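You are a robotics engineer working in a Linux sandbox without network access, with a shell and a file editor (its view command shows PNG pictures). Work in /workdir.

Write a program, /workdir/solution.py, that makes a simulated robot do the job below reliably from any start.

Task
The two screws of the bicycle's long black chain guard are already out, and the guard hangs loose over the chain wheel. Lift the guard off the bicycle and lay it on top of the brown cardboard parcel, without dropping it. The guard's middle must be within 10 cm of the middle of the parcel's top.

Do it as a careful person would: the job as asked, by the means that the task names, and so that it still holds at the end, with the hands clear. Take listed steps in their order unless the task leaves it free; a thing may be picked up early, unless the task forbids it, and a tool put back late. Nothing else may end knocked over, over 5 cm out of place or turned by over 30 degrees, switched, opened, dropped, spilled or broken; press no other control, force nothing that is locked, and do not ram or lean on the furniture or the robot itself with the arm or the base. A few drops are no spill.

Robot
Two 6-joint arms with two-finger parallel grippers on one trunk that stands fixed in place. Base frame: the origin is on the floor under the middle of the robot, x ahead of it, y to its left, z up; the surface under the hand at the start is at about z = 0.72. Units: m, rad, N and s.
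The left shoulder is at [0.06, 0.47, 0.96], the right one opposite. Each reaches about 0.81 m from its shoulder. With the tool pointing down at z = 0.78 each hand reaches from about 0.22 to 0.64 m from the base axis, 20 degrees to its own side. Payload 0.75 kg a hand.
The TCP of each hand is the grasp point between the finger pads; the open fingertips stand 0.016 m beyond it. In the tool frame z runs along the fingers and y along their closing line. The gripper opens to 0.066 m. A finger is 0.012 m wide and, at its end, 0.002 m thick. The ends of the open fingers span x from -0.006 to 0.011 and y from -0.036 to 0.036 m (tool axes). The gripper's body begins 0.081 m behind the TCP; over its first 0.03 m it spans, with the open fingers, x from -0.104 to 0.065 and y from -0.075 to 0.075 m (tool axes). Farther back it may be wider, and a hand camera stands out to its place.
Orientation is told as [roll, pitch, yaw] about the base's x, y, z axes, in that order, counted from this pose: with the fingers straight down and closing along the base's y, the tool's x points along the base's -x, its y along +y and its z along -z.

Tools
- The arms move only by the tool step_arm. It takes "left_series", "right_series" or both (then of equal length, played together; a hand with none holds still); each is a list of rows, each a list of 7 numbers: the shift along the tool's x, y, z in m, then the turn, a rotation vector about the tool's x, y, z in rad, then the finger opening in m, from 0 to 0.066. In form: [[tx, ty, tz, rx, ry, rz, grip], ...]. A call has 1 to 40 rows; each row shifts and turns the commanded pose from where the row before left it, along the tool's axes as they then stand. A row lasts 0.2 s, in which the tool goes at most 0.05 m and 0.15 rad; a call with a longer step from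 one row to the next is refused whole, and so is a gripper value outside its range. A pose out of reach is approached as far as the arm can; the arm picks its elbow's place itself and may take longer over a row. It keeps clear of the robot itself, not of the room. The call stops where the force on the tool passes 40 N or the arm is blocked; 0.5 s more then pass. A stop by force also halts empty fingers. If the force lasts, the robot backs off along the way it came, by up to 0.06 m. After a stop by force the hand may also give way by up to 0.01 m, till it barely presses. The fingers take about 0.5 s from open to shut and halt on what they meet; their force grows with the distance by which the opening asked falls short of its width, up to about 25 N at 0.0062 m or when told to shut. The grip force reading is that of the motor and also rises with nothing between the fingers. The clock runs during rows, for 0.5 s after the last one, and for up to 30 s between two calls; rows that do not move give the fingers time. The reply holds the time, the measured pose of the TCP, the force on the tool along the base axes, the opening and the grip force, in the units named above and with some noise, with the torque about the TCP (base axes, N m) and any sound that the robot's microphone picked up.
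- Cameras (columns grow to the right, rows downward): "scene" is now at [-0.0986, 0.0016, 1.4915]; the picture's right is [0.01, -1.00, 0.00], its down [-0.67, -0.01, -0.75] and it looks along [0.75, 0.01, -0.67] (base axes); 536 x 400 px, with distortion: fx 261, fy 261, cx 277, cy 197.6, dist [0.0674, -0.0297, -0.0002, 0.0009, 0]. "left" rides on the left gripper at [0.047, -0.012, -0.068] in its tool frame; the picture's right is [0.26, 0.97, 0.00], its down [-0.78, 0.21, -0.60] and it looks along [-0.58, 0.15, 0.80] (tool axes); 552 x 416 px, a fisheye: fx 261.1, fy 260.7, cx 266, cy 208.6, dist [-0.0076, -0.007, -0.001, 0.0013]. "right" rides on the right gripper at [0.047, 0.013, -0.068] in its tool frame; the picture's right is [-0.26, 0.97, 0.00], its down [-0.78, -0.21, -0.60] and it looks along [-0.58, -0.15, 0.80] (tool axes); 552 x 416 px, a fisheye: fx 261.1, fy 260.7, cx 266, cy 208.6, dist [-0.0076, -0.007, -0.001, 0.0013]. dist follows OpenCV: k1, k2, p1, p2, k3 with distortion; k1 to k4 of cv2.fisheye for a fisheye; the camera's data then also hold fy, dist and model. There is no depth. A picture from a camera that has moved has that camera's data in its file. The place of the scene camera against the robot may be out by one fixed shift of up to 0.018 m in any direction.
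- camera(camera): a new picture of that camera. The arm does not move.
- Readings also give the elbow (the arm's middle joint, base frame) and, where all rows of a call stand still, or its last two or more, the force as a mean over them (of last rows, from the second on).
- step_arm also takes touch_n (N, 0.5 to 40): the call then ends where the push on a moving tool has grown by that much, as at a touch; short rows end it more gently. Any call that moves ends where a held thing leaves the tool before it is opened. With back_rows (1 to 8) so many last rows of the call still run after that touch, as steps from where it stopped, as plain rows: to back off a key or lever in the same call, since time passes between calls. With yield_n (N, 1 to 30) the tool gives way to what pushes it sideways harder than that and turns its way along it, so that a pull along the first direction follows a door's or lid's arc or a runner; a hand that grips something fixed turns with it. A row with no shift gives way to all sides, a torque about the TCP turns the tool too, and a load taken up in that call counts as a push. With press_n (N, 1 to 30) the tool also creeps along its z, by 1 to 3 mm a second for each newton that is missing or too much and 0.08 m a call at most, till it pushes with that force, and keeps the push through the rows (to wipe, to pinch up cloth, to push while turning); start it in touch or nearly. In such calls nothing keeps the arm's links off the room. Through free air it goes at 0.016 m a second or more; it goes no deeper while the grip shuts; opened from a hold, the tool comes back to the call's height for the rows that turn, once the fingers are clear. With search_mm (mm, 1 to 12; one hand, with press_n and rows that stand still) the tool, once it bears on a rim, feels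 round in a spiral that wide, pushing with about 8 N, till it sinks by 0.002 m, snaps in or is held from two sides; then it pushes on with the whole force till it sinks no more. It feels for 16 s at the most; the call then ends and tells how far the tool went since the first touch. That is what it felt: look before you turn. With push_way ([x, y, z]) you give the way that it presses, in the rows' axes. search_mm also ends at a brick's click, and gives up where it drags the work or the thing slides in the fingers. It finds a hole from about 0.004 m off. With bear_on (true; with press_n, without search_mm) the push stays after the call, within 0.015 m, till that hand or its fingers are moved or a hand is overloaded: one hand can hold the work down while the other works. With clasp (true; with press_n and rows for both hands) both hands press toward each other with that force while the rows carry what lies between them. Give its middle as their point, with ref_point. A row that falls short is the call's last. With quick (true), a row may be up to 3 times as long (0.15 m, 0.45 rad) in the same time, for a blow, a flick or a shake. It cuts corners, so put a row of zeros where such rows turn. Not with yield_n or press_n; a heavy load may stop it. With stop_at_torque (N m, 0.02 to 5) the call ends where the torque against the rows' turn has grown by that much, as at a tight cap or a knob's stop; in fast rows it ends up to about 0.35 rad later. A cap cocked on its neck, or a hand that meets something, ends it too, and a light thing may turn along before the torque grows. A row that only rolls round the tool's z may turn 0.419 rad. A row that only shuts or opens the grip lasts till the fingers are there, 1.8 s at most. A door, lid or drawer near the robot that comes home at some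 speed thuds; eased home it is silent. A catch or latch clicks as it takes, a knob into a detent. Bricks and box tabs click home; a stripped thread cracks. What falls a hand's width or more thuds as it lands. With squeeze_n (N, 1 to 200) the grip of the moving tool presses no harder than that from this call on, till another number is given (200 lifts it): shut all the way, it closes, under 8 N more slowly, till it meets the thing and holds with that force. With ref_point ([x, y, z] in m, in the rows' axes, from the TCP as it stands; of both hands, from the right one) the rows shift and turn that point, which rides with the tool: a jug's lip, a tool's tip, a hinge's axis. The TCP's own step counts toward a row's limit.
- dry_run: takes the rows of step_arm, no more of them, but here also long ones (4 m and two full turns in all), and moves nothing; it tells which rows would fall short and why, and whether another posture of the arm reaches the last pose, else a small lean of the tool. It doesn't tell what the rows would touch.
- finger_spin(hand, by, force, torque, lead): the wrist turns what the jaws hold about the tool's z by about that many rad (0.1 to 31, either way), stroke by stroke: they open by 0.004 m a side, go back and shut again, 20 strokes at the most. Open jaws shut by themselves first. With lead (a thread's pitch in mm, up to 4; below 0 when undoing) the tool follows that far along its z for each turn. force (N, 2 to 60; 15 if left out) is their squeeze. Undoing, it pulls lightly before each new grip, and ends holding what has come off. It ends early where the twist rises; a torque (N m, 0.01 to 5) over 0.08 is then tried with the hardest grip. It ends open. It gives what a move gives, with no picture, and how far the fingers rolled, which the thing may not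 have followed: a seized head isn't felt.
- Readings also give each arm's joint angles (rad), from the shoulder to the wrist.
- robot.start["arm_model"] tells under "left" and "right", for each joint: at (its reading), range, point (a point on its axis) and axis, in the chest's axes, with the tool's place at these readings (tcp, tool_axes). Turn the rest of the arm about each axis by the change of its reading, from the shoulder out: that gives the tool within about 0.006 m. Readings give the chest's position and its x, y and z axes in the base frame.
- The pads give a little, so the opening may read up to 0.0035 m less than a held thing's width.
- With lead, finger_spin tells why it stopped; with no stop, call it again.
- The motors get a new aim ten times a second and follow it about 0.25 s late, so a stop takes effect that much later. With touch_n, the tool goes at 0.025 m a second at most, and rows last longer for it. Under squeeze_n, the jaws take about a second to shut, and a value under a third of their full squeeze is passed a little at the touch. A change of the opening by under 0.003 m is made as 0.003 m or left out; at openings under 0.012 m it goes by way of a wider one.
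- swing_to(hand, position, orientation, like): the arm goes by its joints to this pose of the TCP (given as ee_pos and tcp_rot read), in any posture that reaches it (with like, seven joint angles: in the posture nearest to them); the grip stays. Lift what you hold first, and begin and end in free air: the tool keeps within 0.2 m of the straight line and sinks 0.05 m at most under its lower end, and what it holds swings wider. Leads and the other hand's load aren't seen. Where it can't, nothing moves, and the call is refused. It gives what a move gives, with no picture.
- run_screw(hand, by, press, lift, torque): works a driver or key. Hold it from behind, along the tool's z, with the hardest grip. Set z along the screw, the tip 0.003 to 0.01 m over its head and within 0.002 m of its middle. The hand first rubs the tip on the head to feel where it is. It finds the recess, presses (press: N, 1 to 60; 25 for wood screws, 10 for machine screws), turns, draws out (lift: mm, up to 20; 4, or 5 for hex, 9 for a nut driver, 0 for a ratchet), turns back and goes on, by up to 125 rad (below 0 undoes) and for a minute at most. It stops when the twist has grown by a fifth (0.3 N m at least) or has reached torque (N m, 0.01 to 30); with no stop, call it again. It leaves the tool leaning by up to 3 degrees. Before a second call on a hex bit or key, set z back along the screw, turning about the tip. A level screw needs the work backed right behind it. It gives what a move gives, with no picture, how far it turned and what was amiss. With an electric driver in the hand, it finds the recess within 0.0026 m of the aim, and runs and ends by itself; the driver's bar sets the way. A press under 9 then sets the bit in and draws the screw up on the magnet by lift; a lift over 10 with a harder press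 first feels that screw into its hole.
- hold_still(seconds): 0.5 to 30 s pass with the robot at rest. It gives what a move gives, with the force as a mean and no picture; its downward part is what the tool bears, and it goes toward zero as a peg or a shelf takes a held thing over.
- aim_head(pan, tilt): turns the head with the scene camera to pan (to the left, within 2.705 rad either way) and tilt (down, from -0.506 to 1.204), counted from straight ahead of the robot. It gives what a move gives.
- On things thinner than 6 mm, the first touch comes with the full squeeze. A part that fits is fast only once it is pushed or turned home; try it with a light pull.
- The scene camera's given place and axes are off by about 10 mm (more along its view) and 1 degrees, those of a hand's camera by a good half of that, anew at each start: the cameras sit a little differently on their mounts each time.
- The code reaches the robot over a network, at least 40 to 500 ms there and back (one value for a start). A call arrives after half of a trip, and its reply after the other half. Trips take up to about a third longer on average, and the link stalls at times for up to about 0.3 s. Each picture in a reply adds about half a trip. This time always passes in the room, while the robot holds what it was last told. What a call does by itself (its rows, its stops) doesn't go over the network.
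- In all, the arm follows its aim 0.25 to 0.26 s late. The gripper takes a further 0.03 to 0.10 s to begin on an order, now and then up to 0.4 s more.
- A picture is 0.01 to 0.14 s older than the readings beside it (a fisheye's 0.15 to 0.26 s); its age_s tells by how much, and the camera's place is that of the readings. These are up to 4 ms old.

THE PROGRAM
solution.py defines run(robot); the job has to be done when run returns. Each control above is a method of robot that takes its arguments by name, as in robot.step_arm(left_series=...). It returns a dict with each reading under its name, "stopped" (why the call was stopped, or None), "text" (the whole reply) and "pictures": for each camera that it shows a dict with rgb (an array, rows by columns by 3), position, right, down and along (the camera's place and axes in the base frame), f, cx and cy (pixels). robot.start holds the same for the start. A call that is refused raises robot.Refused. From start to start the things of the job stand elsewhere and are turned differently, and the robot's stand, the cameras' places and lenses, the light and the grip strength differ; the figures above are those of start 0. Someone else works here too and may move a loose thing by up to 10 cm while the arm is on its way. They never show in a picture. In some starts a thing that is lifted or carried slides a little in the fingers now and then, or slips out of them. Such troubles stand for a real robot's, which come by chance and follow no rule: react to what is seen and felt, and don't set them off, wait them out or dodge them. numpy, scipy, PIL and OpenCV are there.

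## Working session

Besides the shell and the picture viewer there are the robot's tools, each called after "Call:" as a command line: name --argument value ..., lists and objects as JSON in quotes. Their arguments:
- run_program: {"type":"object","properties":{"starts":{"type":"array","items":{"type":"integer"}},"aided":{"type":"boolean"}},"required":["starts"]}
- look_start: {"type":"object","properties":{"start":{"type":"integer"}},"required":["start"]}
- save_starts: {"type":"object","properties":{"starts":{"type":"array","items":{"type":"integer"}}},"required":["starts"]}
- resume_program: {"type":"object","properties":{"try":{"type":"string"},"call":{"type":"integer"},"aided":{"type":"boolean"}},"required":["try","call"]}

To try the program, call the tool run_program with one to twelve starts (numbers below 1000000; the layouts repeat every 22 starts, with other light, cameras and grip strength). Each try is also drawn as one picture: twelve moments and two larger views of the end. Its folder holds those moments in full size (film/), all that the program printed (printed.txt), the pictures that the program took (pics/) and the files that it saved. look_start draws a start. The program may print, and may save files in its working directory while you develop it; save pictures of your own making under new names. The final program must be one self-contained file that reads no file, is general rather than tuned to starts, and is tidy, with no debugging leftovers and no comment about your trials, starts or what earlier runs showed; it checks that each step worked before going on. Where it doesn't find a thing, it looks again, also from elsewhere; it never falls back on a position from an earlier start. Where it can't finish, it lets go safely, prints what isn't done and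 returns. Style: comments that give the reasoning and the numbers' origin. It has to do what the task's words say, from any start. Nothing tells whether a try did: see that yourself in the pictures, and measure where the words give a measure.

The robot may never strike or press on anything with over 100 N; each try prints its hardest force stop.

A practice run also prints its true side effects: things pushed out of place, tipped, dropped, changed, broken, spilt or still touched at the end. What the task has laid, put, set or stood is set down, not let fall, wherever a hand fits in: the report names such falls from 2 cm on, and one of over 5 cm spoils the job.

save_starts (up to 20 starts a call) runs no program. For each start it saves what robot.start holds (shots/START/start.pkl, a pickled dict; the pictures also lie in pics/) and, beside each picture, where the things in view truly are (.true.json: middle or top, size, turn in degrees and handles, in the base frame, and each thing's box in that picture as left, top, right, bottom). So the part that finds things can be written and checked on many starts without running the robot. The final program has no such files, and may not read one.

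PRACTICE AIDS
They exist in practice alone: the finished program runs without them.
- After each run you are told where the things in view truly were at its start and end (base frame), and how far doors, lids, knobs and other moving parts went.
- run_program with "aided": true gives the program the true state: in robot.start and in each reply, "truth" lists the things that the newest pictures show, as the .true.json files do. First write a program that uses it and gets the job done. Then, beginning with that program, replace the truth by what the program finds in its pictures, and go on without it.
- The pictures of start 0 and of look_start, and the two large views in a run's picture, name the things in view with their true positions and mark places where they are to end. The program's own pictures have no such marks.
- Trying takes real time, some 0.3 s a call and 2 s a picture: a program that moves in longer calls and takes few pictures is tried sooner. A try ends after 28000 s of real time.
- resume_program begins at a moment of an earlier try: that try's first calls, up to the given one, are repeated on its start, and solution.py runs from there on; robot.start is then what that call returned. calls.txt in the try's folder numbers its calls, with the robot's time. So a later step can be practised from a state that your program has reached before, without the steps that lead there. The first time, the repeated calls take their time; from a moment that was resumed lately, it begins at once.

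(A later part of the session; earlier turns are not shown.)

Call:
run_program --starts '[1104,1111,1112,1113,1114,1115,1116,1117,1118,1119,1120,1121]'

```text
start 1104: the program ran to its end; ended at 139 s after 75 calls; force stops 1, the hardest at 40 N; side effects: none; picture: runs/117_start1104/film.png
truly, at the start (base frame, m): chain guard middle [0.605, 0.123, 1.022], turned -92.0 degrees; parcel middle [0.456, -0.118, 0.795], turned 30.0 degrees; stand catch middle [0.58, 0.531, 1.092], turned to -0.0 degrees (shut 0.0, open 90.0); rear sprocket middle [0.615, 0.497, 1.112], turned to -2.3 degrees (shut 0.0, open 360.0); rear wheel middle [0.662, 0.497, 1.112], turned to 0.0 degrees (shut 0.0, open 360.0); front wheel middle [0.622, -0.621, 1.063], turned to -0.6 degrees (shut 0.0, open 360.0); rear guard bracket middle [0.599, 0.237, 1.11], turned to 0.0 degrees (shut 0.0, open 0.0); front brake stirrup middle [0.639, -0.448, 1.407], slid to -0.0 (shut 0.0, open 0.004)
truly, at the end (base frame, m): chain guard middle [0.473, -0.088, 0.885], turned 161.0 degrees; parcel middle [0.456, -0.118, 0.795], turned 30.0 degrees; stand catch middle [0.58, 0.531, 1.092], turned to -0.0 degrees (shut 0.0, open 90.0); rear sprocket middle [0.615, 0.497, 1.112], turned to -3.7 degrees (shut 0.0, open 360.0); front wheel middle [0.622, -0.621, 1.062], turned to -0.6 degrees (shut 0.0, open 360.0); rear wheel middle [0.662, 0.497, 1.112], turned to 0.0 degrees (shut 0.0, open 360.0); rear guard bracket middle [0.599, 0.237, 1.11], turned to -0.0 degrees (shut 0.0, open 0.0); front brake stirrup middle [0.638, -0.448, 1.406], slid to -0.0 (shut 0.0, open 0.004)
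truly, parts that move: stand catch turns from 0 (shut) to 90 (open) degrees: -0 at the start, -0 to -0 on the way, -0 at the end; rear sprocket turns from 0 (shut) to 360 (open) degrees: -2.3 at the start, -3.7 to -2.3 on the way, -3.7 at the end; rear wheel turns from 0 (shut) to 360 (open) degrees: 0 at the start, 0 to 0 on the way, 0 at the end; front wheel turns from 0 (shut) to 360 (open) degrees: -0.6 at the start, -0.6 to -0.6 on the way, -0.6 at the end; rear guard bracket turns from 0 (shut) to 0 (open) degrees: 0 at the start, 0 to 0 on the way, -0 at the end; front brake stirrup slides from 0 (shut) to 4 (open) mm: -0 at the start, -0 to -0 on the way, -0 at the end; right pedal turns from 0 (shut) to 360 (open) degrees: 0 at the start, 0 to 0 on the way, 0 at the end; bicycle stand turns from 0 (shut) to 72 (open) degrees: -0 at the start, -0 to -0 on the way, -0 at the end
The guard lies on the parcel.

start 1111: the program ran to its end; ended at 158 s after 81 calls; force stops 0; side effects: none; picture: runs/117_start1111/film.png
truly, at the start (base frame, m): chain guard middle [0.555, 0.173, 1.022], turned -92.0 degrees; parcel middle [0.457, -0.117, 0.795], turned 155.0 degrees; stand catch middle [0.53, 0.581, 1.092], turned to -0.0 degrees (shut 0.0, open 90.0); rear sprocket middle [0.565, 0.547, 1.112], turned to -2.3 degrees (shut 0.0, open 360.0); front wheel middle [0.572, -0.571, 1.063], turned to -0.6 degrees (shut 0.0, open 360.0); rear guard bracket middle [0.549, 0.287, 1.11], turned to 0.0 degrees (shut 0.0, open 0.0); rear wheel middle [0.612, 0.547, 1.112], turned to 0.0 degrees (shut 0.0, open 360.0); front brake stirrup middle [0.589, -0.398, 1.407], slid to -0.0 (shut 0.0, open 0.004); right pedal middle [0.462, 0.182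, 0.942], turned to 0.0 degrees (shut 0.0, open 360.0); bicycle stand middle [0.611, 0.53, 0.887], turned to -0.0 degrees (shut 0.0, open 72.0); rear brake stirrup middle [0.609, 0.192, 1.053], slid to -0.0 (shut 0.0, open 0.004); upper bell crank middle [0.59, -0.275, 1.423], turned to -0.0 degrees (shut -3.0, open 15.0); flat screwdriver middle [0.356, -0.624, 0.731], turned -30.0 degrees
truly, at the end (base frame, m): chain guard middle [0.493, -0.119, 0.885], turned 134.0 degrees; parcel middle [0.457, -0.117, 0.795], turned 155.0 degrees; stand catch middle [0.53, 0.581, 1.092], turned to -0.0 degrees (shut 0.0, open 90.0); rear sprocket middle [0.565, 0.547, 1.112], turned to -3.7 degrees (shut 0.0, open 360.0); front wheel middle [0.572, -0.571, 1.062], turned to -0.6 degrees (shut 0.0, open 360.0); rear guard bracket middle [0.549, 0.287, 1.11], turned to -0.0 degrees (shut 0.0, open 0.0); rear wheel middle [0.612, 0.547, 1.112], turned to 0.0 degrees (shut 0.0, open 360.0); front brake stirrup middle [0.588, -0.398, 1.406], slid to -0.0 (shut 0.0, open 0.004); right pedal middle [0.462, 0.181, 0.941], turned to 0.0 degrees (shut 0.0, open 360.0); bicycle stand middle [0.611, 0.53, 0.887], turned to -0.0 degrees (shut 0.0, open 72.0); upper bell crank middle [0.59, -0.275, 1.423], turned to -0.0 degrees (shut -3.0, open 15.0); rear brake stirrup middle [0.609, 0.192, 1.053], slid to -0.0 (shut 0.0, open 0.004); rear guard screw middle [0.35, -0.45, 0.727], turned -90.0 degrees; front guard screw middle [0.35, -0.5, 0.727], turned -90.0 degrees
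truly, parts that move: stand catch turns from 0 (shut) to 90 (open) degrees: -0 at the start, -0 to -0 on the way, -0 at the end; rear sprocket turns from 0 (shut) to 360 (open) degrees: -2.3 at the start, -3.8 to -2.3 on the way, -3.7 at the end; front wheel turns from 0 (shut) to 360 (open) degrees: -0.6 at the start, -0.6 to -0.6 on the way, -0.6 at the end; rear guard bracket turns from 0 (shut) to 0 (open) degrees: 0 at the start, 0 to 0 on the way, -0 at the end; rear wheel turns from 0 (shut) to 360 (open) degrees: 0 at the start, 0 to 0 on the way, 0 at the end; front brake stirrup slides from 0 (shut) to 4 (open) mm: -0 at the start, -0 to -0 on the way, -0 at the end; right pedal turns from 0 (shut) to 360 (open) degrees: 0 at the start, 0 to 0 on the way, 0 at the end; bicycle stand turns from 0 (shut) to 72 (open) degrees: -0 at the start, -0 to -0 on the way, -0 at the end
The guard lies on the parcel.

start 1112: the program ran to its end; ended at 166 s after 76 calls; force stops 0; side effects: none; picture: runs/117_start1112/film.png
truly, at the start (base frame, m): chain guard middle [0.555, 0.073, 1.022], turned -92.0 degrees; parcel middle [0.434, -0.14, 0.795], turned 61.0 degrees; stand catch middle [0.53, 0.481, 1.092], turned to -0.0 degrees (shut 0.0, open 90.0); rear sprocket middle [0.565, 0.447, 1.112], turned to -2.3 degrees (shut 0.0, open 360.0); rear wheel middle [0.612, 0.447, 1.112], turned to 0.0 degrees (shut 0.0, open 360.0); front wheel middle [0.572, -0.671, 1.063], turned to -0.6 degrees (shut 0.0, open 360.0); rear guard bracket middle [0.549, 0.187, 1.11], turned to 0.0 degrees (shut 0.0, open 0.0); front brake stirrup middle [0.589, -0.498, 1.407], slid to -0.0 (shut 0.0, open 0.004); long brake rod middle [0.589, -0.235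, 1.269], slid to -0.0 (shut -0.001, open 0.005); bicycle stand middle [0.611, 0.43, 0.887], turned to -0.0 degrees (shut 0.0, open 72.0)
truly, at the end (base frame, m): chain guard middle [0.435, -0.16, 0.885], turned 121.0 degrees; parcel middle [0.434, -0.14, 0.795], turned 61.0 degrees; stand catch middle [0.53, 0.481, 1.092], turned to -0.0 degrees (shut 0.0, open 90.0); rear sprocket middle [0.565, 0.447, 1.112], turned to -3.8 degrees (shut 0.0, open 360.0); rear wheel middle [0.612, 0.447, 1.112], turned to 0.0 degrees (shut 0.0, open 360.0); front wheel middle [0.572, -0.671, 1.062], turned to -0.6 degrees (shut 0.0, open 360.0); rear guard bracket middle [0.549, 0.187, 1.11], turned to -0.0 degrees (shut 0.0, open 0.0); front brake stirrup middle [0.588, -0.498, 1.406], slid to -0.0 (shut 0.0, open 0.004); long brake rod middle [0.589, -0.235, 1.269], slid to -0.0 (shut -0.001, open 0.005); bicycle stand middle [0.611, 0.43, 0.887], turned to -0.0 degrees (shut 0.0, open 72.0); front guard bracket middle [0.558, -0.15, 1.087], turned to 0.0 degrees (shut 0.0, open 0.0); rear guard screw middle [0.35, -0.55, 0.727], turned -90.0 degrees; front guard screw middle [0.35, -0.6, 0.727], turned -90.0 degrees
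truly, parts that move: stand catch turns from 0 (shut) to 90 (open) degrees: -0 at the start, -0 to -0 on the way, -0 at the end; rear sprocket turns from 0 (shut) to 360 (open) degrees: -2.3 at the start, -3.8 to -2.3 on the way, -3.8 at the end; rear wheel turns from 0 (shut) to 360 (open) degrees: 0 at the start, 0 to 0 on the way, 0 at the end; front wheel turns from 0 (shut) to 360 (open) degrees: -0.6 at the start, -0.6 to -0.6 on the way, -0.6 at the end; rear guard bracket turns from 0 (shut) to 0 (open) degrees: 0 at the start, 0 to 0 on the way, -0 at the end; front brake stirrup slides from 0 (shut) to 4 (open) mm: -0 at the start, -0 to -0 on the way, -0 at the end; long brake rod slides from -1 (shut) to 5 (open) mm: -0 at the start, -0 to -0 on the way, -0 at the end; bicycle stand turns from 0 (shut) to 72 (open) degrees: -0 at the start, -0 to -0 on the way, -0 at the end
Setback: the arm stopped: stopped in row 21 (right hand): the arm was blocked; the commanded pose is now the measured one
The guard lies on the parcel.

start 1113: the program ran to its end; ended at 116 s after 57 calls; force stops 1, the hardest at 40 N; side effects: none; picture: runs/117_start1113/film.png
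truly, at the start (base frame, m): chain guard middle [0.705, 0.223, 1.022], turned -92.0 degrees; parcel middle [0.526, -0.08, 0.795], turned -2.0 degrees; stand catch middle [0.68, 0.631, 1.092], turned to -0.0 degrees (shut 0.0, open 90.0); rear guard bracket middle [0.699, 0.337, 1.11], turned to 0.0 degrees (shut 0.0, open 0.0); front wheel middle [0.722, -0.521, 1.063], turned to -0.6 degrees (shut 0.0, open 360.0); rear sprocket middle [0.715, 0.597, 1.112], turned to -2.3 degrees (shut 0.0, open 360.0); right pedal middle [0.612, 0.232, 0.942], turned to 0.0 degrees (shut 0.0, open 360.0)
truly, at the end (base frame, m): chain guard middle [0.545, -0.07, 0.885], turned -117.0 degrees; parcel middle [0.526, -0.08, 0.795], turned -2.0 degrees; stand catch middle [0.68, 0.631, 1.092], turned to -0.0 degrees (shut 0.0, open 90.0); rear guard bracket middle [0.699, 0.337, 1.11], turned to -0.0 degrees (shut 0.0, open 0.0); front wheel middle [0.722, -0.521, 1.062], turned to -0.6 degrees (shut 0.0, open 360.0); rear sprocket middle [0.715, 0.597, 1.112], turned to -3.9 degrees (shut 0.0, open 360.0)
truly, parts that move: stand catch turns from 0 (shut) to 90 (open) degrees: -0 at the start, -0 to -0 on the way, -0 at the end; rear guard bracket turns from 0 (shut) to 0 (open) degrees: 0 at the start, 0 to 0 on the way, -0 at the end; front wheel turns from 0 (shut) to 360 (open) degrees: -0.6 at the start, -0.6 to -0.6 on the way, -0.6 at the end; rear sprocket turns from 0 (shut) to 360 (open) degrees: -2.3 at the start, -3.9 to -2.3 on the way, -3.9 at the end; right pedal turns from 0 (shut) to 360 (open) degrees: 0 at the start, 0 to 0 on the way, 0 at the end; rear brake stirrup slides from 0 (shut) to 4 (open) mm: -0 at the start, -0 to -0 on the way, -0 at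 the end; rear wheel turns from 0 (shut) to 360 (open) degrees: 0 at the start, 0 to 0 on the way, 0 at the end; pedal crank turns from 0 (shut) to 360 (open) degrees: -1 at the start, -1.6 to -1 on the way, -1.6 at the end
The guard lies on the parcel.

start 1114: the program ran to its end; ended at 161 s after 82 calls; force stops 1, the hardest at 40 N; side effects: none; picture: runs/117_start1114/film.png
truly, at the start (base frame, m): chain guard middle [0.555, 0.073, 1.022], turned -92.0 degrees; parcel middle [0.414, -0.124, 0.795], turned 162.0 degrees; stand catch middle [0.53, 0.481, 1.092], turned to -0.0 degrees (shut 0.0, open 90.0); rear sprocket middle [0.565, 0.447, 1.112], turned to -2.3 degrees (shut 0.0, open 360.0); rear wheel middle [0.612, 0.447, 1.112], turned to 0.0 degrees (shut 0.0, open 360.0); front wheel middle [0.572, -0.671, 1.063], turned to -0.6 degrees (shut 0.0, open 360.0); rear guard bracket middle [0.549, 0.187, 1.11], turned to 0.0 degrees (shut 0.0, open 0.0); front brake stirrup middle [0.589, -0.498, 1.407], slid to -0.0 (shut 0.0, open 0.004); long brake rod middle [0.589, -0.235, 1.269], slid to -0.0 (shut -0.001, open 0.005); bicycle stand middle [0.611, 0.43, 0.887], turned to -0.0 degrees (shut 0.0, open 72.0)
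truly, at the end (base frame, m): chain guard middle [0.427, -0.119, 0.885], turned 134.0 degrees; parcel middle [0.414, -0.124, 0.795], turned 162.0 degrees; stand catch middle [0.53, 0.481, 1.092], turned to -0.0 degrees (shut 0.0, open 90.0); rear sprocket middle [0.565, 0.447, 1.112], turned to -4.3 degrees (shut 0.0, open 360.0); rear wheel middle [0.612, 0.447, 1.112], turned to 0.0 degrees (shut 0.0, open 360.0); front wheel middle [0.572, -0.671, 1.062], turned to -0.6 degrees (shut 0.0, open 360.0); rear guard bracket middle [0.549, 0.187, 1.11], turned to -0.0 degrees (shut 0.0, open 0.0); front brake stirrup middle [0.589, -0.498, 1.406], slid to -0.0 (shut 0.0, open 0.004); long brake rod middle [0.589, -0.235, 1.269], slid to -0.0 (shut -0.001, open 0.005); upper bell crank middle [0.59, -0.375, 1.423], turned to -0.0 degrees (shut -3.0, open 15.0); bicycle stand middle [0.611, 0.43, 0.887], turned to -0.0 degrees (shut 0.0, open 72.0); front guard bracket middle [0.558, -0.15, 1.087], turned to 0.0 degrees (shut 0.0, open 0.0); rear guard screw middle [0.35, -0.55, 0.727], turned -90.0 degrees
truly, parts that move: stand catch turns from 0 (shut) to 90 (open) degrees: -0 at the start, -0 to -0 on the way, -0 at the end; rear sprocket turns from 0 (shut) to 360 (open) degrees: -2.3 at the start, -4.3 to -2.3 on the way, -4.3 at the end; rear wheel turns from 0 (shut) to 360 (open) degrees: 0 at the start, 0 to 0 on the way, 0 at the end; front wheel turns from 0 (shut) to 360 (open) degrees: -0.6 at the start, -0.6 to -0.5 on the way, -0.6 at the end; rear guard bracket turns from 0 (shut) to 0 (open) degrees: 0 at the start, 0 to 0 on the way, -0 at the end; front brake stirrup slides from 0 (shut) to 4 (open) mm: -0 at the start, -0 to -0 on the way, -0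 at the end; long brake rod slides from -1 (shut) to 5 (open) mm: -0 at the start, -0 to -0 on the way, -0 at the end; bicycle stand turns from 0 (shut) to 72 (open) degrees: -0 at the start, -0 to -0 on the way, -0 at the end
The guard lies on the parcel.

start 1115: the program ran to its end; ended at 263 s after 137 calls; force stops 0; side effects: none; picture: runs/117_start1115/film.png
truly, at the start (base frame, m): chain guard middle [0.555, 0.273, 1.022], turned -92.0 degrees; parcel middle [0.485, 0.047, 0.795], turned -37.0 degrees; rear guard bracket middle [0.549, 0.387, 1.11], turned to 0.0 degrees (shut 0.0, open 0.0); front wheel middle [0.572, -0.471, 1.063], turned to -0.6 degrees (shut 0.0, open 360.0); rear sprocket middle [0.565, 0.647, 1.112], turned to -2.3 degrees (shut 0.0, open 360.0); right pedal middle [0.462, 0.282, 0.942], turned to 0.0 degrees (shut 0.0, open 360.0); rear wheel middle [0.612, 0.647, 1.112], turned to 0.0 degrees (shut 0.0, open 360.0); rear brake stirrup middle [0.609, 0.292, 1.053], slid to -0.0 (shut 0.0, open 0.004); front brake stirrup middle [0.589, -0.298, 1.407], slid to -0.0 (shut 0.0, open 0.004); flat screwdriver middle [0.356, -0.524, 0.731], turned -30.0 degrees; front guard screw middle [0.35, -0.4, 0.727], turned -90.0 degrees; bicycle middle [0.612, 0.374, 1.34], turned -90.0 degrees; bicycle stand middle [0.611, 0.63, 0.887], turned to -0.0 degrees (shut 0.0, open 72.0); rear guard screw middle [0.35, -0.35, 0.727], turned -90.0 degrees; pedal crank middle [0.599, 0.147, 1.058], turned to -1.0 degrees (shut 0.0, open 360.0)
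truly, at the end (base frame, m): chain guard middle [0.462, 0.051, 0.885], turned -64.0 degrees; parcel middle [0.485, 0.047, 0.795], turned -37.0 degrees; rear guard bracket middle [0.548, 0.388, 1.11], turned to -0.0 degrees (shut 0.0, open 0.0); front wheel middle [0.57, -0.47, 1.062], turned to -0.7 degrees (shut 0.0, open 360.0); rear sprocket middle [0.563, 0.647, 1.112], turned to -7.2 degrees (shut 0.0, open 360.0); right pedal middle [0.461, 0.278, 0.937], turned to 0.0 degrees (shut 0.0, open 360.0); rear wheel middle [0.61, 0.648, 1.112], turned to -0.2 degrees (shut 0.0, open 360.0); rear brake stirrup middle [0.608, 0.292, 1.053], slid to -0.0 (shut 0.0, open 0.004); spray bottle trigger middle [0.43, -0.783, 0.945], turned to -0.0 degrees (shut 0.0, open 20.0); front brake stirrup middle [0.586, -0.297, 1.406], slid to -0.0 (shut 0.0, open 0.004); flat screwdriver middle [0.356, -0.524, 0.731], turned -30.0 degrees; bicycle middle [0.609, 0.375, 1.339], turned -90.0 degrees
truly, parts that move: rear guard bracket turns from 0 (shut) to 0 (open) degrees: 0 at the start, 0 to 0 on the way, -0 at the end; front wheel turns from 0 (shut) to 360 (open) degrees: -0.6 at the start, -0.7 to -0.6 on the way, -0.7 at the end; rear sprocket turns from 0 (shut) to 360 (open) degrees: -2.3 at the start, -7.3 to -2.3 on the way, -7.2 at the end; right pedal turns from 0 (shut) to 360 (open) degrees: 0 at the start, 0 to 0 on the way, 0 at the end; rear wheel turns from 0 (shut) to 360 (open) degrees: 0 at the start, -0.2 to 0 on the way, -0.2 at the end; rear brake stirrup slides from 0 (shut) to 4 (open) mm: -0 at the start, -0 to -0 on the way, -0 at the end; front brake stirrup slides from 0 (shut) to 4 (open) mm: -0 at the start, -0 to -0 on the way, -0 at the end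; bicycle stand turns from 0 (shut) to 72 (open) degrees: -0 at the start, -0 to -0 on the way, -0 at the end
Setback: the guard has left the hand
Setback: the guard has left the hand
Setback: the guard has left the hand
The guard lies on the parcel.

start 1116: the program ran to its end; ended at 99 s after 54 calls; force stops 0; side effects: none; picture: runs/117_start1116/film.png
truly, at the start (base frame, m): chain guard middle [0.555, 0.273, 1.022], turned -92.0 degrees; parcel middle [0.385, 0.05, 0.795], turned -116.0 degrees; rear guard bracket middle [0.549, 0.387, 1.11], turned to 0.0 degrees (shut 0.0, open 0.0); front wheel middle [0.572, -0.471, 1.063], turned to -0.6 degrees (shut 0.0, open 360.0); rear sprocket middle [0.565, 0.647, 1.112], turned to -2.3 degrees (shut 0.0, open 360.0); right pedal middle [0.462, 0.282, 0.942], turned to 0.0 degrees (shut 0.0, open 360.0); rear wheel middle [0.612, 0.647, 1.112], turned to 0.0 degrees (shut 0.0, open 360.0); rear brake stirrup middle [0.609, 0.292, 1.053], slid to -0.0 (shut 0.0, open 0.004); front brake stirrup middle [0.589, -0.298, 1.407], slid to -0.0 (shut 0.0, open 0.004); flat screwdriver middle [0.356, -0.524, 0.731], turned -30.0 degrees; bicycle middle [0.612, 0.374, 1.34], turned -90.0 degrees; bicycle stand middle [0.611, 0.63, 0.887], turned to -0.0 degrees (shut 0.0, open 72.0)
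truly, at the end (base frame, m): chain guard middle [0.389, 0.057, 0.885], turned -83.0 degrees; parcel middle [0.385, 0.05, 0.795], turned -116.0 degrees; rear guard bracket middle [0.55, 0.387, 1.11], turned to -0.0 degrees (shut 0.0, open 0.0); front wheel middle [0.572, -0.471, 1.063], turned to -0.6 degrees (shut 0.0, open 360.0); rear sprocket middle [0.565, 0.647, 1.113], turned to -3.6 degrees (shut 0.0, open 360.0); right pedal middle [0.462, 0.281, 0.941], turned to 0.0 degrees (shut 0.0, open 360.0); rear wheel middle [0.612, 0.647, 1.112], turned to 0.0 degrees (shut 0.0, open 360.0); rear brake stirrup middle [0.61, 0.292, 1.053], slid to -0.0 (shut 0.0, open 0.004); spray bottle trigger middle [0.43, -0.783, 0.945], turned to -0.0 degrees (shut 0.0, open 20.0); front brake stirrup middle [0.589, -0.298, 1.407], slid to -0.0 (shut 0.0, open 0.004); flat screwdriver middle [0.356, -0.524, 0.731], turned -30.0 degrees; bicycle middle [0.613, 0.374, 1.34], turned -90.0 degrees; front guard screw middle [0.35, -0.4, 0.727], turned -90.0 degrees; rear guard screw middle [0.35, -0.35, 0.727], turned -90.0 degrees
truly, parts that move: rear guard bracket turns from 0 (shut) to 0 (open) degrees: 0 at the start, 0 to 0 on the way, -0 at the end; front wheel turns from 0 (shut) to 360 (open) degrees: -0.6 at the start, -0.6 to -0.6 on the way, -0.6 at the end; rear sprocket turns from 0 (shut) to 360 (open) degrees: -2.3 at the start, -3.6 to -2.3 on the way, -3.6 at the end; right pedal turns from 0 (shut) to 360 (open) degrees: 0 at the start, 0 to 0 on the way, 0 at the end; rear wheel turns from 0 (shut) to 360 (open) degrees: 0 at the start, 0 to 0 on the way, 0 at the end; rear brake stirrup slides from 0 (shut) to 4 (open) mm: -0 at the start, -0 to -0 on the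 way, -0 at the end; front brake stirrup slides from 0 (shut) to 4 (open) mm: -0 at the start, -0 to -0 on the way, -0 at the end; bicycle stand turns from 0 (shut) to 72 (open) degrees: -0 at the start, -0 to -0 on the way, -0 at the end
The guard lies on the parcel.

start 1117: the program ran to its end; ended at 175 s after 79 calls; force stops 1, the hardest at 40 N; side effects: none; picture: runs/117_start1117/film.png
truly, at the start (base frame, m): chain guard middle [0.655, 0.173, 1.022], turned -92.0 degrees; parcel middle [0.558, -0.226, 0.795], turned 41.0 degrees; stand catch middle [0.63, 0.581, 1.092], turned to -0.0 degrees (shut 0.0, open 90.0); rear sprocket middle [0.665, 0.547, 1.112], turned to -2.3 degrees (shut 0.0, open 360.0); front wheel middle [0.672, -0.571, 1.063], turned to -0.6 degrees (shut 0.0, open 360.0); rear guard bracket middle [0.649, 0.287, 1.11], turned to 0.0 degrees (shut 0.0, open 0.0); rear wheel middle [0.712, 0.547, 1.112], turned to 0.0 degrees (shut 0.0, open 360.0); right pedal middle [0.562, 0.182, 0.942], turned to 0.0 degrees (shut 0.0, open 360.0)
truly, at the end (base frame, m): chain guard middle [0.558, -0.239, 0.885], turned 87.0 degrees; parcel middle [0.558, -0.226, 0.795], turned 41.0 degrees; front wheel middle [0.671, -0.571, 1.062], turned to -0.6 degrees (shut 0.0, open 360.0); rear guard bracket middle [0.649, 0.287, 1.11], turned to -0.0 degrees (shut 0.0, open 0.0); rear wheel middle [0.712, 0.547, 1.112], turned to 0.0 degrees (shut 0.0, open 360.0)
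truly, parts that move: stand catch turns from 0 (shut) to 90 (open) degrees: -0 at the start, -0 to -0 on the way, -0 at the end; rear sprocket turns from 0 (shut) to 360 (open) degrees: -2.3 at the start, -3.8 to -2.3 on the way, -3.7 at the end; front wheel turns from 0 (shut) to 360 (open) degrees: -0.6 at the start, -0.6 to -0.5 on the way, -0.6 at the end; rear guard bracket turns from 0 (shut) to 0 (open) degrees: 0 at the start, 0 to 0 on the way, -0 at the end; rear wheel turns from 0 (shut) to 360 (open) degrees: 0 at the start, 0 to 0 on the way, 0 at the end; right pedal turns from 0 (shut) to 360 (open) degrees: 0 at the start, 0 to 0 on the way, 0 at the end; rear brake stirrup slides from 0 (shut) to 4 (open) mm: -0 at the start, -0 to -0 on the way, -0 at the end; bicycle stand turns from 0 (shut) to 72 (open) degrees: -0 at the start, -0 to -0 on the way, -0 at the end
The guard lies on the parcel.

start 1118: the program ran to its end; ended at 194 s after 79 calls; force stops 0; side effects: none; picture: runs/117_start1118/film.png
truly, at the start (base frame, m): chain guard middle [0.655, 0.173, 1.022], turned -92.0 degrees; parcel middle [0.495, -0.238, 0.795], turned 21.0 degrees; stand catch middle [0.63, 0.581, 1.092], turned to -0.0 degrees (shut 0.0, open 90.0); rear sprocket middle [0.665, 0.547, 1.112], turned to -2.3 degrees (shut 0.0, open 360.0); rear guard bracket middle [0.649, 0.287, 1.11], turned to 0.0 degrees (shut 0.0, open 0.0); front wheel middle [0.672, -0.571, 1.063], turned to -0.6 degrees (shut 0.0, open 360.0); rear wheel middle [0.712, 0.547, 1.112], turned to 0.0 degrees (shut 0.0, open 360.0); right pedal middle [0.562, 0.182, 0.942], turned to 0.0 degrees (shut 0.0, open 360.0)
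truly, at the end (base frame, m): chain guard middle [0.483, -0.23, 0.885], turned -155.0 degrees; parcel middle [0.495, -0.238, 0.795], turned 21.0 degrees; rear sprocket middle [0.665, 0.547, 1.112], turned to -3.9 degrees (shut 0.0, open 360.0); front wheel middle [0.672, -0.571, 1.062], turned to -0.6 degrees (shut 0.0, open 360.0); rear guard bracket middle [0.649, 0.287, 1.11], turned to -0.0 degrees (shut 0.0, open 0.0); rear wheel middle [0.712, 0.547, 1.112], turned to 0.1 degrees (shut 0.0, open 360.0)
truly, parts that move: stand catch turns from 0 (shut) to 90 (open) degrees: -0 at the start, -0 to -0 on the way, -0 at the end; rear sprocket turns from 0 (shut) to 360 (open) degrees: -2.3 at the start, -4.1 to -2.3 on the way, -3.9 at the end; rear guard bracket turns from 0 (shut) to 0 (open) degrees: 0 at the start, 0 to 0 on the way, -0 at the end; front wheel turns from 0 (shut) to 360 (open) degrees: -0.6 at the start, -0.6 to -0.6 on the way, -0.6 at the end; rear wheel turns from 0 (shut) to 360 (open) degrees: 0 at the start, 0 to 0.1 on the way, 0.1 at the end; right pedal turns from 0 (shut) to 360 (open) degrees: 0 at the start, 0 to 0 on the way, 0 at the end; rear brake stirrup slides from 0 (shut) to 4 (open) mm: -0 at the start, -0 to -0 on the way, -0 at the end; bicycle stand turns from 0 (shut) to 72 (open) degrees: -0 at the start, -0 to -0 on the way, -0 at the end
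The guard lies on the parcel.

start 1119: the program ran to its end; ended at 154 s after 80 calls; force stops 0; side effects: none; picture: runs/117_start1119/film.png
truly, at the start (base frame, m): chain guard middle [0.605, 0.073, 1.022], turned -92.0 degrees; parcel middle [0.477, -0.249, 0.795], turned -102.0 degrees; stand catch middle [0.58, 0.481, 1.092], turned to -0.0 degrees (shut 0.0, open 90.0); rear sprocket middle [0.615, 0.447, 1.112], turned to -2.3 degrees (shut 0.0, open 360.0); rear wheel middle [0.662, 0.447, 1.112], turned to 0.0 degrees (shut 0.0, open 360.0); front wheel middle [0.622, -0.671, 1.063], turned to -0.6 degrees (shut 0.0, open 360.0); rear guard bracket middle [0.599, 0.187, 1.11], turned to 0.0 degrees (shut 0.0, open 0.0); front brake stirrup middle [0.639, -0.498, 1.407], slid to -0.0 (shut 0.0, open 0.004); long brake rod middle [0.639, -0.235, 1.269], slid to -0.0 (shut -0.001, open 0.005); upper bell crank middle [0.64, -0.375, 1.423], turned to -0.0 degrees (shut -3.0, open 15.0)
truly, at the end (base frame, m): chain guard middle [0.489, -0.246, 0.885], turned 90.0 degrees; parcel middle [0.477, -0.249, 0.795], turned -102.0 degrees; rear sprocket middle [0.615, 0.447, 1.112], turned to -3.6 degrees (shut 0.0, open 360.0); rear wheel middle [0.662, 0.447, 1.112], turned to 0.0 degrees (shut 0.0, open 360.0); front wheel middle [0.622, -0.671, 1.062], turned to -0.6 degrees (shut 0.0, open 360.0); front brake stirrup middle [0.639, -0.498, 1.406], slid to -0.0 (shut 0.0, open 0.004); rear guard bracket middle [0.599, 0.187, 1.11], turned to -0.0 degrees (shut 0.0, open 0.0); long brake rod middle [0.639, -0.235, 1.269], slid to -0.0 (shut -0.001, open 0.005); upper bell crank middle [0.64, -0.375, 1.423], turned to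 -0.0 degrees (shut -3.0, open 15.0)
truly, parts that move: stand catch turns from 0 (shut) to 90 (open) degrees: -0 at the start, -0 to -0 on the way, -0 at the end; rear sprocket turns from 0 (shut) to 360 (open) degrees: -2.3 at the start, -3.6 to -2.3 on the way, -3.6 at the end; rear wheel turns from 0 (shut) to 360 (open) degrees: 0 at the start, 0 to 0 on the way, 0 at the end; front wheel turns from 0 (shut) to 360 (open) degrees: -0.6 at the start, -0.6 to -0.6 on the way, -0.6 at the end; rear guard bracket turns from 0 (shut) to 0 (open) degrees: 0 at the start, 0 to 0 on the way, -0 at the end; front brake stirrup slides from 0 (shut) to 4 (open) mm: -0 at the start, -0 to -0 on the way, -0 at the end; long brake rod slides from -1 (shut) to 5 (open) mm: -0 at the start, -0 to -0 on the way, -0 at the end; upper bell crank turns from -3 (shut) to 15 (open) degrees: -0 at the start, -0 to -0 on the way, -0 at the end
The guard lies on the parcel.

start 1120: the program ran to its end; ended at 114 s after 60 calls; force stops 3, the hardest at 40 N; side effects: none; picture: runs/117_start1120/film.png
truly, at the start (base frame, m): chain guard middle [0.705, 0.223, 1.022], turned -92.0 degrees; parcel middle [0.552, -0.071, 0.795], turned -156.0 degrees; stand catch middle [0.68, 0.631, 1.092], turned to -0.0 degrees (shut 0.0, open 90.0); rear guard bracket middle [0.699, 0.337, 1.11], turned to 0.0 degrees (shut 0.0, open 0.0); rear sprocket middle [0.715, 0.597, 1.112], turned to -2.3 degrees (shut 0.0, open 360.0); front wheel middle [0.722, -0.521, 1.063], turned to -0.6 degrees (shut 0.0, open 360.0); right pedal middle [0.612, 0.232, 0.942], turned to 0.0 degrees (shut 0.0, open 360.0)
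truly, at the end (base frame, m): chain guard middle [0.524, -0.071, 0.885], turned -130.0 degrees; parcel middle [0.552, -0.071, 0.795], turned -156.0 degrees; stand catch middle [0.68, 0.631, 1.092], turned to -0.0 degrees (shut 0.0, open 90.0); rear guard bracket middle [0.699, 0.338, 1.11], turned to -0.0 degrees (shut 0.0, open 0.0); front wheel middle [0.722, -0.521, 1.062], turned to -0.6 degrees (shut 0.0, open 360.0); rear sprocket middle [0.715, 0.597, 1.112], turned to -9.3 degrees (shut 0.0, open 360.0)
truly, parts that move: stand catch turns from 0 (shut) to 90 (open) degrees: -0 at the start, -0 to -0 on the way, -0 at the end; rear guard bracket turns from 0 (shut) to 0 (open) degrees: 0 at the start, 0 to 0 on the way, -0 at the end; rear sprocket turns from 0 (shut) to 360 (open) degrees: -2.3 at the start, -9.3 to -2.3 on the way, -9.3 at the end; front wheel turns from 0 (shut) to 360 (open) degrees: -0.6 at the start, -0.6 to -0.6 on the way, -0.6 at the end; right pedal turns from 0 (shut) to 360 (open) degrees: 0 at the start, 0 to 0 on the way, 0 at the end; rear brake stirrup slides from 0 (shut) to 4 (open) mm: -0 at the start, -0 to -0 on the way, -0 at the end; rear wheel turns from 0 (shut) to 360 (open) degrees: 0 at the start, 0 to 0 on the way, 0 at the end; pedal crank turns from 0 (shut) to 360 (open) degrees: -1 at the start, -3.9 to -1 on the way, -3.9 at the end
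The guard lies on the parcel.

start 1121: the program ran to its end; ended at 126 s after 54 calls; force stops 0; side effects: none; picture: runs/117_start1121/film.png
truly, at the start (base frame, m): chain guard middle [0.555, 0.273, 1.022], turned -92.0 degrees; parcel middle [0.385, 0.036, 0.795], turned -44.0 degrees; rear guard bracket middle [0.549, 0.387, 1.11], turned to 0.0 degrees (shut 0.0, open 0.0); front wheel middle [0.572, -0.471, 1.063], turned to -0.6 degrees (shut 0.0, open 360.0); stand catch middle [0.53, 0.681, 1.092], turned to -0.0 degrees (shut 0.0, open 90.0); rear sprocket middle [0.565, 0.647, 1.112], turned to -2.3 degrees (shut 0.0, open 360.0); right pedal middle [0.462, 0.282, 0.942], turned to 0.0 degrees (shut 0.0, open 360.0); rear wheel middle [0.612, 0.647, 1.112], turned to 0.0 degrees (shut 0.0, open 360.0); rear brake stirrup middle [0.609, 0.292, 1.053], slid to -0.0 (shut 0.0, open 0.004); front brake stirrup middle [0.589, -0.298, 1.407], slid to -0.0 (shut 0.0, open 0.004); flat screwdriver middle [0.356, -0.524, 0.731], turned -30.0 degrees; bicycle middle [0.612, 0.374, 1.34], turned -90.0 degrees; bicycle stand middle [0.611, 0.63, 0.887], turned to -0.0 degrees (shut 0.0, open 72.0)
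truly, at the end (base frame, m): chain guard middle [0.382, 0.037, 0.885], turned -86.0 degrees; parcel middle [0.385, 0.036, 0.795], turned -44.0 degrees; rear guard bracket middle [0.549, 0.387, 1.11], turned to -0.0 degrees (shut 0.0, open 0.0); front wheel middle [0.572, -0.471, 1.062], turned to -0.6 degrees (shut 0.0, open 360.0); rear sprocket middle [0.565, 0.647, 1.112], turned to -3.6 degrees (shut 0.0, open 360.0); right pedal middle [0.462, 0.281, 0.941], turned to 0.0 degrees (shut 0.0, open 360.0); rear wheel middle [0.612, 0.647, 1.112], turned to 0.0 degrees (shut 0.0, open 360.0); rear brake stirrup middle [0.609, 0.292, 1.053], slid to -0.0 (shut 0.0, open 0.004); front brake stirrup middle [0.588, -0.298, 1.406], slid to -0.0 (shut 0.0, open 0.004); flat screwdriver middle [0.356, -0.524, 0.731], turned -30.0 degrees; bicycle middle [0.612, 0.374, 1.34], turned -90.0 degrees
truly, parts that move: rear guard bracket turns from 0 (shut) to 0 (open) degrees: 0 at the start, 0 to 0 on the way, -0 at the end; front wheel turns from 0 (shut) to 360 (open) degrees: -0.6 at the start, -0.6 to -0.6 on the way, -0.6 at the end; stand catch turns from 0 (shut) to 90 (open) degrees: -0 at the start, -0 to -0 on the way, -0 at the end; rear sprocket turns from 0 (shut) to 360 (open) degrees: -2.3 at the start, -3.6 to -2.3 on the way, -3.6 at the end; right pedal turns from 0 (shut) to 360 (open) degrees: 0 at the start, 0 to 0 on the way, 0 at the end; rear wheel turns from 0 (shut) to 360 (open) degrees: 0 at the start, 0 to 0 on the way, 0 at the end; rear brake stirrup slides from 0 (shut) to 4 (open) mm: -0 at the start, -0 to -0 on the way, -0 at the end; front brake stirrup slides from 0 (shut) to 4 (open) mm: -0 at the start, -0 to -0 on the way, -0 at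 the end
The guard lies on the parcel.
```

View /workdir/runs/117_start1115/film.png

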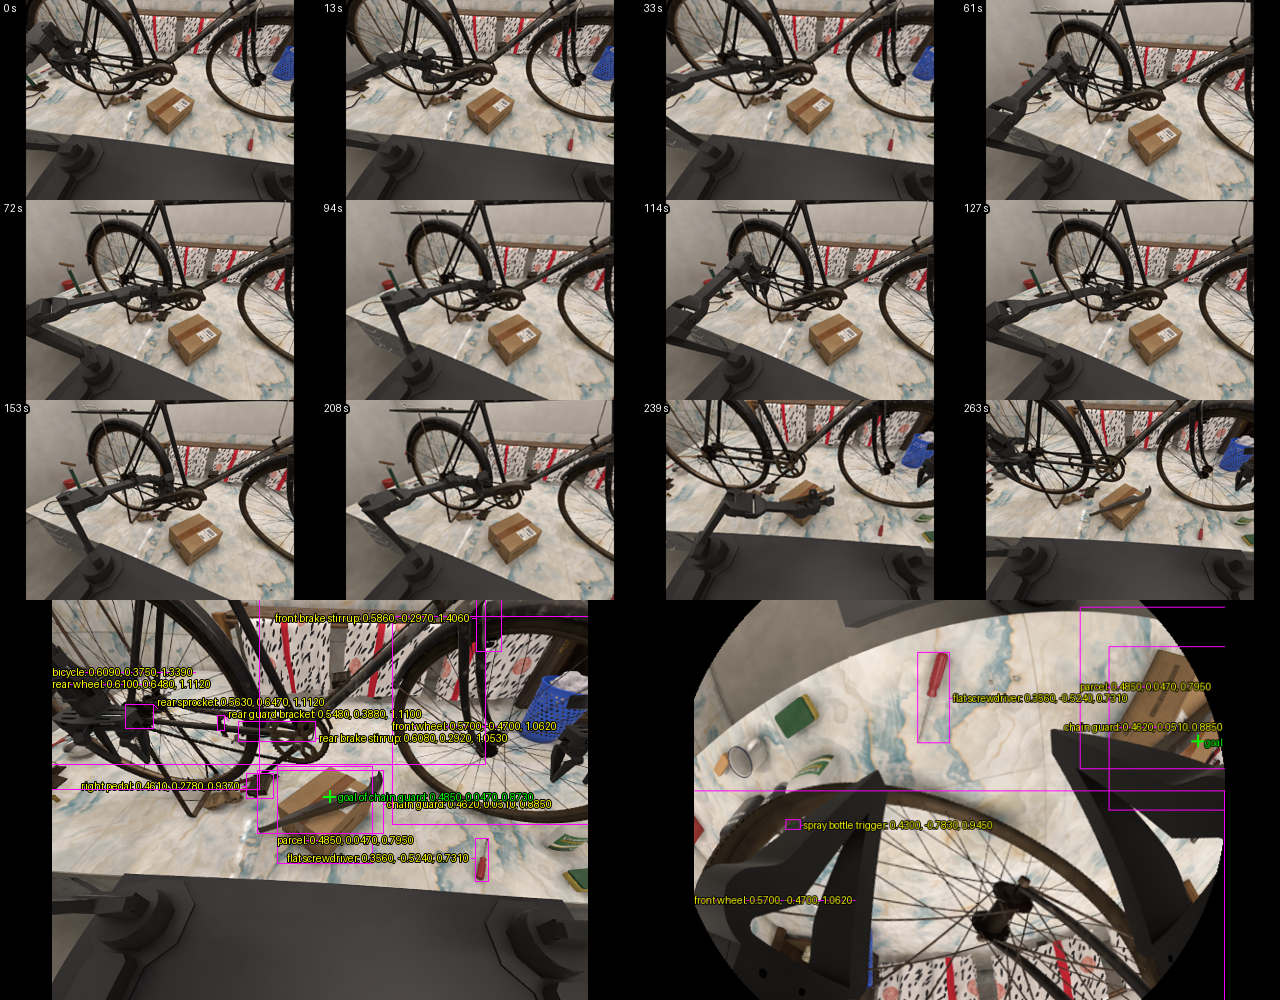

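Call:
run_program --starts '[1115,1112,1106]'

```text
start 1115: the program ran to its end; ended at 114 s after 55 calls; force stops 0; side effects: none; picture: runs/118_start1115/film.png
truly, at the start (base frame, m): chain guard middle [0.555, 0.273, 1.022], turned -92.0 degrees; parcel middle [0.485, 0.047, 0.795], turned -37.0 degrees; rear guard bracket middle [0.549, 0.387, 1.11], turned to 0.0 degrees (shut 0.0, open 0.0); front wheel middle [0.572, -0.471, 1.063], turned to -0.6 degrees (shut 0.0, open 360.0); rear sprocket middle [0.565, 0.647, 1.112], turned to -2.3 degrees (shut 0.0, open 360.0); right pedal middle [0.462, 0.282, 0.942], turned to 0.0 degrees (shut 0.0, open 360.0); rear wheel middle [0.612, 0.647, 1.112], turned to 0.0 degrees (shut 0.0, open 360.0); rear brake stirrup middle [0.609, 0.292, 1.053], slid to -0.0 (shut 0.0, open 0.004); front brake stirrup middle [0.589, -0.298, 1.407], slid to -0.0 (shut 0.0, open 0.004); flat screwdriver middle [0.356, -0.524, 0.731], turned -30.0 degrees; front guard screw middle [0.35, -0.4, 0.727], turned -90.0 degrees; bicycle middle [0.612, 0.374, 1.34], turned -90.0 degrees; bicycle stand middle [0.611, 0.63, 0.887], turned to -0.0 degrees (shut 0.0, open 72.0); rear guard screw middle [0.35, -0.35, 0.727], turned -90.0 degrees; pedal crank middle [0.599, 0.147, 1.058], turned to -1.0 degrees (shut 0.0, open 360.0)
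truly, at the end (base frame, m): chain guard middle [0.454, 0.042, 0.885], turned -68.0 degrees; parcel middle [0.485, 0.047, 0.795], turned -37.0 degrees; rear guard bracket middle [0.549, 0.387, 1.11], turned to -0.0 degrees (shut 0.0, open 0.0); front wheel middle [0.572, -0.471, 1.062], turned to -0.6 degrees (shut 0.0, open 360.0); rear sprocket middle [0.565, 0.647, 1.112], turned to -3.5 degrees (shut 0.0, open 360.0); right pedal middle [0.462, 0.281, 0.941], turned to 0.0 degrees (shut 0.0, open 360.0); rear wheel middle [0.612, 0.647, 1.112], turned to 0.0 degrees (shut 0.0, open 360.0); rear brake stirrup middle [0.609, 0.292, 1.053], slid to -0.0 (shut 0.0, open 0.004); spray bottle trigger middle [0.43, -0.783, 0.945], turned to -0.0 degrees (shut 0.0, open 20.0); front brake stirrup middle [0.588, -0.298, 1.406], slid to -0.0 (shut 0.0, open 0.004); flat screwdriver middle [0.356, -0.524, 0.731], turned -30.0 degrees; bicycle middle [0.612, 0.374, 1.34], turned -90.0 degrees; bicycle stand middle [0.611, 0.63, 0.887], turned to -0.0 degrees (shut 0.0, open 72.0)
truly, parts that move: rear guard bracket turns from 0 (shut) to 0 (open) degrees: 0 at the start, 0 to 0 on the way, -0 at the end; front wheel turns from 0 (shut) to 360 (open) degrees: -0.6 at the start, -0.7 to -0.6 on the way, -0.6 at the end; rear sprocket turns from 0 (shut) to 360 (open) degrees: -2.3 at the start, -3.5 to -2.3 on the way, -3.5 at the end; right pedal turns from 0 (shut) to 360 (open) degrees: 0 at the start, 0 to 0 on the way, 0 at the end; rear wheel turns from 0 (shut) to 360 (open) degrees: 0 at the start, 0 to 0 on the way, 0 at the end; rear brake stirrup slides from 0 (shut) to 4 (open) mm: -0 at the start, -0 to -0 on the way, -0 at the end; front brake stirrup slides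 from 0 (shut) to 4 (open) mm: -0 at the start, -0 to -0 on the way, -0 at the end; bicycle stand turns from 0 (shut) to 72 (open) degrees: -0 at the start, -0 to -0 on the way, -0 at the end
The guard lies on the parcel.

start 1112: the program ran to its end; ended at 173 s after 69 calls; force stops 0; side effects: none; picture: runs/118_start1112/film.png
truly, at the start (base frame, m): chain guard middle [0.555, 0.073, 1.022], turned -92.0 degrees; parcel middle [0.434, -0.14, 0.795], turned 61.0 degrees; stand catch middle [0.53, 0.481, 1.092], turned to -0.0 degrees (shut 0.0, open 90.0); rear sprocket middle [0.565, 0.447, 1.112], turned to -2.3 degrees (shut 0.0, open 360.0); rear wheel middle [0.612, 0.447, 1.112], turned to 0.0 degrees (shut 0.0, open 360.0); front wheel middle [0.572, -0.671, 1.063], turned to -0.6 degrees (shut 0.0, open 360.0); rear guard bracket middle [0.549, 0.187, 1.11], turned to 0.0 degrees (shut 0.0, open 0.0); front brake stirrup middle [0.589, -0.498, 1.407], slid to -0.0 (shut 0.0, open 0.004); long brake rod middle [0.589, -0.235, 1.269], slid to -0.0 (shut -0.001, open 0.005); bicycle stand middle [0.611, 0.43, 0.887], turned to -0.0 degrees (shut 0.0, open 72.0)
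truly, at the end (base frame, m): chain guard middle [0.444, -0.15, 0.885], turned -139.0 degrees; parcel middle [0.434, -0.14, 0.795], turned 61.0 degrees; stand catch middle [0.53, 0.481, 1.092], turned to -0.0 degrees (shut 0.0, open 90.0); rear sprocket middle [0.565, 0.447, 1.112], turned to -3.7 degrees (shut 0.0, open 360.0); rear wheel middle [0.612, 0.447, 1.112], turned to 0.0 degrees (shut 0.0, open 360.0); front wheel middle [0.572, -0.671, 1.062], turned to -0.6 degrees (shut 0.0, open 360.0); rear guard bracket middle [0.549, 0.187, 1.11], turned to -0.0 degrees (shut 0.0, open 0.0); front brake stirrup middle [0.588, -0.498, 1.406], slid to -0.0 (shut 0.0, open 0.004); long brake rod middle [0.589, -0.235, 1.269], slid to -0.0 (shut -0.001, open 0.005); bicycle stand middle [0.611, 0.43, 0.887], turned to -0.0 degrees (shut 0.0, open 72.0); front guard bracket middle [0.558, -0.15, 1.087], turned to 0.0 degrees (shut 0.0, open 0.0); rear guard screw middle [0.35, -0.55, 0.727], turned -90.0 degrees
truly, parts that move: stand catch turns from 0 (shut) to 90 (open) degrees: -0 at the start, -0 to -0 on the way, -0 at the end; rear sprocket turns from 0 (shut) to 360 (open) degrees: -2.3 at the start, -3.8 to -2.3 on the way, -3.7 at the end; rear wheel turns from 0 (shut) to 360 (open) degrees: 0 at the start, 0 to 0 on the way, 0 at the end; front wheel turns from 0 (shut) to 360 (open) degrees: -0.6 at the start, -0.6 to -0.6 on the way, -0.6 at the end; rear guard bracket turns from 0 (shut) to 0 (open) degrees: 0 at the start, 0 to 0 on the way, -0 at the end; front brake stirrup slides from 0 (shut) to 4 (open) mm: -0 at the start, -0 to -0 on the way, -0 at the end; long brake rod slides from -1 (shut) to 5 (open) mm: -0 at the start, -0 to -0 on the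 way, -0 at the end; bicycle stand turns from 0 (shut) to 72 (open) degrees: -0 at the start, -0 to -0 on the way, -0 at the end
The guard lies on the parcel.

start 1106: the program ran to its end; ended at 107 s after 54 calls; force stops 0; side effects: none; picture: runs/118_start1106/film.png
truly, at the start (base frame, m): chain guard middle [0.655, 0.273, 1.022], turned -92.0 degrees; parcel middle [0.466, -0.122, 0.795], turned -155.0 degrees; rear guard bracket middle [0.649, 0.387, 1.11], turned to 0.0 degrees (shut 0.0, open 0.0); front wheel middle [0.672, -0.471, 1.063], turned to -0.6 degrees (shut 0.0, open 360.0); right pedal middle [0.562, 0.282, 0.942], turned to 0.0 degrees (shut 0.0, open 360.0); stand catch middle [0.63, 0.681, 1.092], turned to -0.0 degrees (shut 0.0, open 90.0); rear sprocket middle [0.665, 0.647, 1.112], turned to -2.3 degrees (shut 0.0, open 360.0); flat screwdriver middle [0.456, -0.524, 0.731], turned -30.0 degrees; rear wheel middle [0.712, 0.647, 1.112], turned to 0.0 degrees (shut 0.0, open 360.0)
truly, at the end (base frame, m): chain guard middle [0.46, -0.144, 0.885], turned -125.0 degrees; parcel middle [0.466, -0.122, 0.795], turned -155.0 degrees; rear guard bracket middle [0.649, 0.387, 1.11], turned to -0.0 degrees (shut 0.0, open 0.0); front wheel middle [0.672, -0.471, 1.062], turned to -0.6 degrees (shut 0.0, open 360.0); right pedal middle [0.562, 0.278, 0.938], turned to 0.0 degrees (shut 0.0, open 360.0); flat screwdriver middle [0.456, -0.524, 0.731], turned -30.0 degrees
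truly, parts that move: rear guard bracket turns from 0 (shut) to 0 (open) degrees: 0 at the start, 0 to 0 on the way, -0 at the end; front wheel turns from 0 (shut) to 360 (open) degrees: -0.6 at the start, -0.6 to -0.6 on the way, -0.6 at the end; right pedal turns from 0 (shut) to 360 (open) degrees: 0 at the start, 0 to 0 on the way, 0 at the end; stand catch turns from 0 (shut) to 90 (open) degrees: -0 at the start, -0 to -0 on the way, -0 at the end; rear sprocket turns from 0 (shut) to 360 (open) degrees: -2.3 at the start, -6.1 to -2.3 on the way, -6.1 at the end; rear wheel turns from 0 (shut) to 360 (open) degrees: 0 at the start, 0 to 0 on the way, 0 at the end; rear brake stirrup slides from 0 (shut) to 4 (open) mm: -0 at the start, -0 to -0 on the way, -0 at the end; pedal crank turns from 0 (shut) to 360 (open) degrees: -1 at the start, -2.6 to -1 on the way, -2.6 at the end
The guard lies on the parcel.
```

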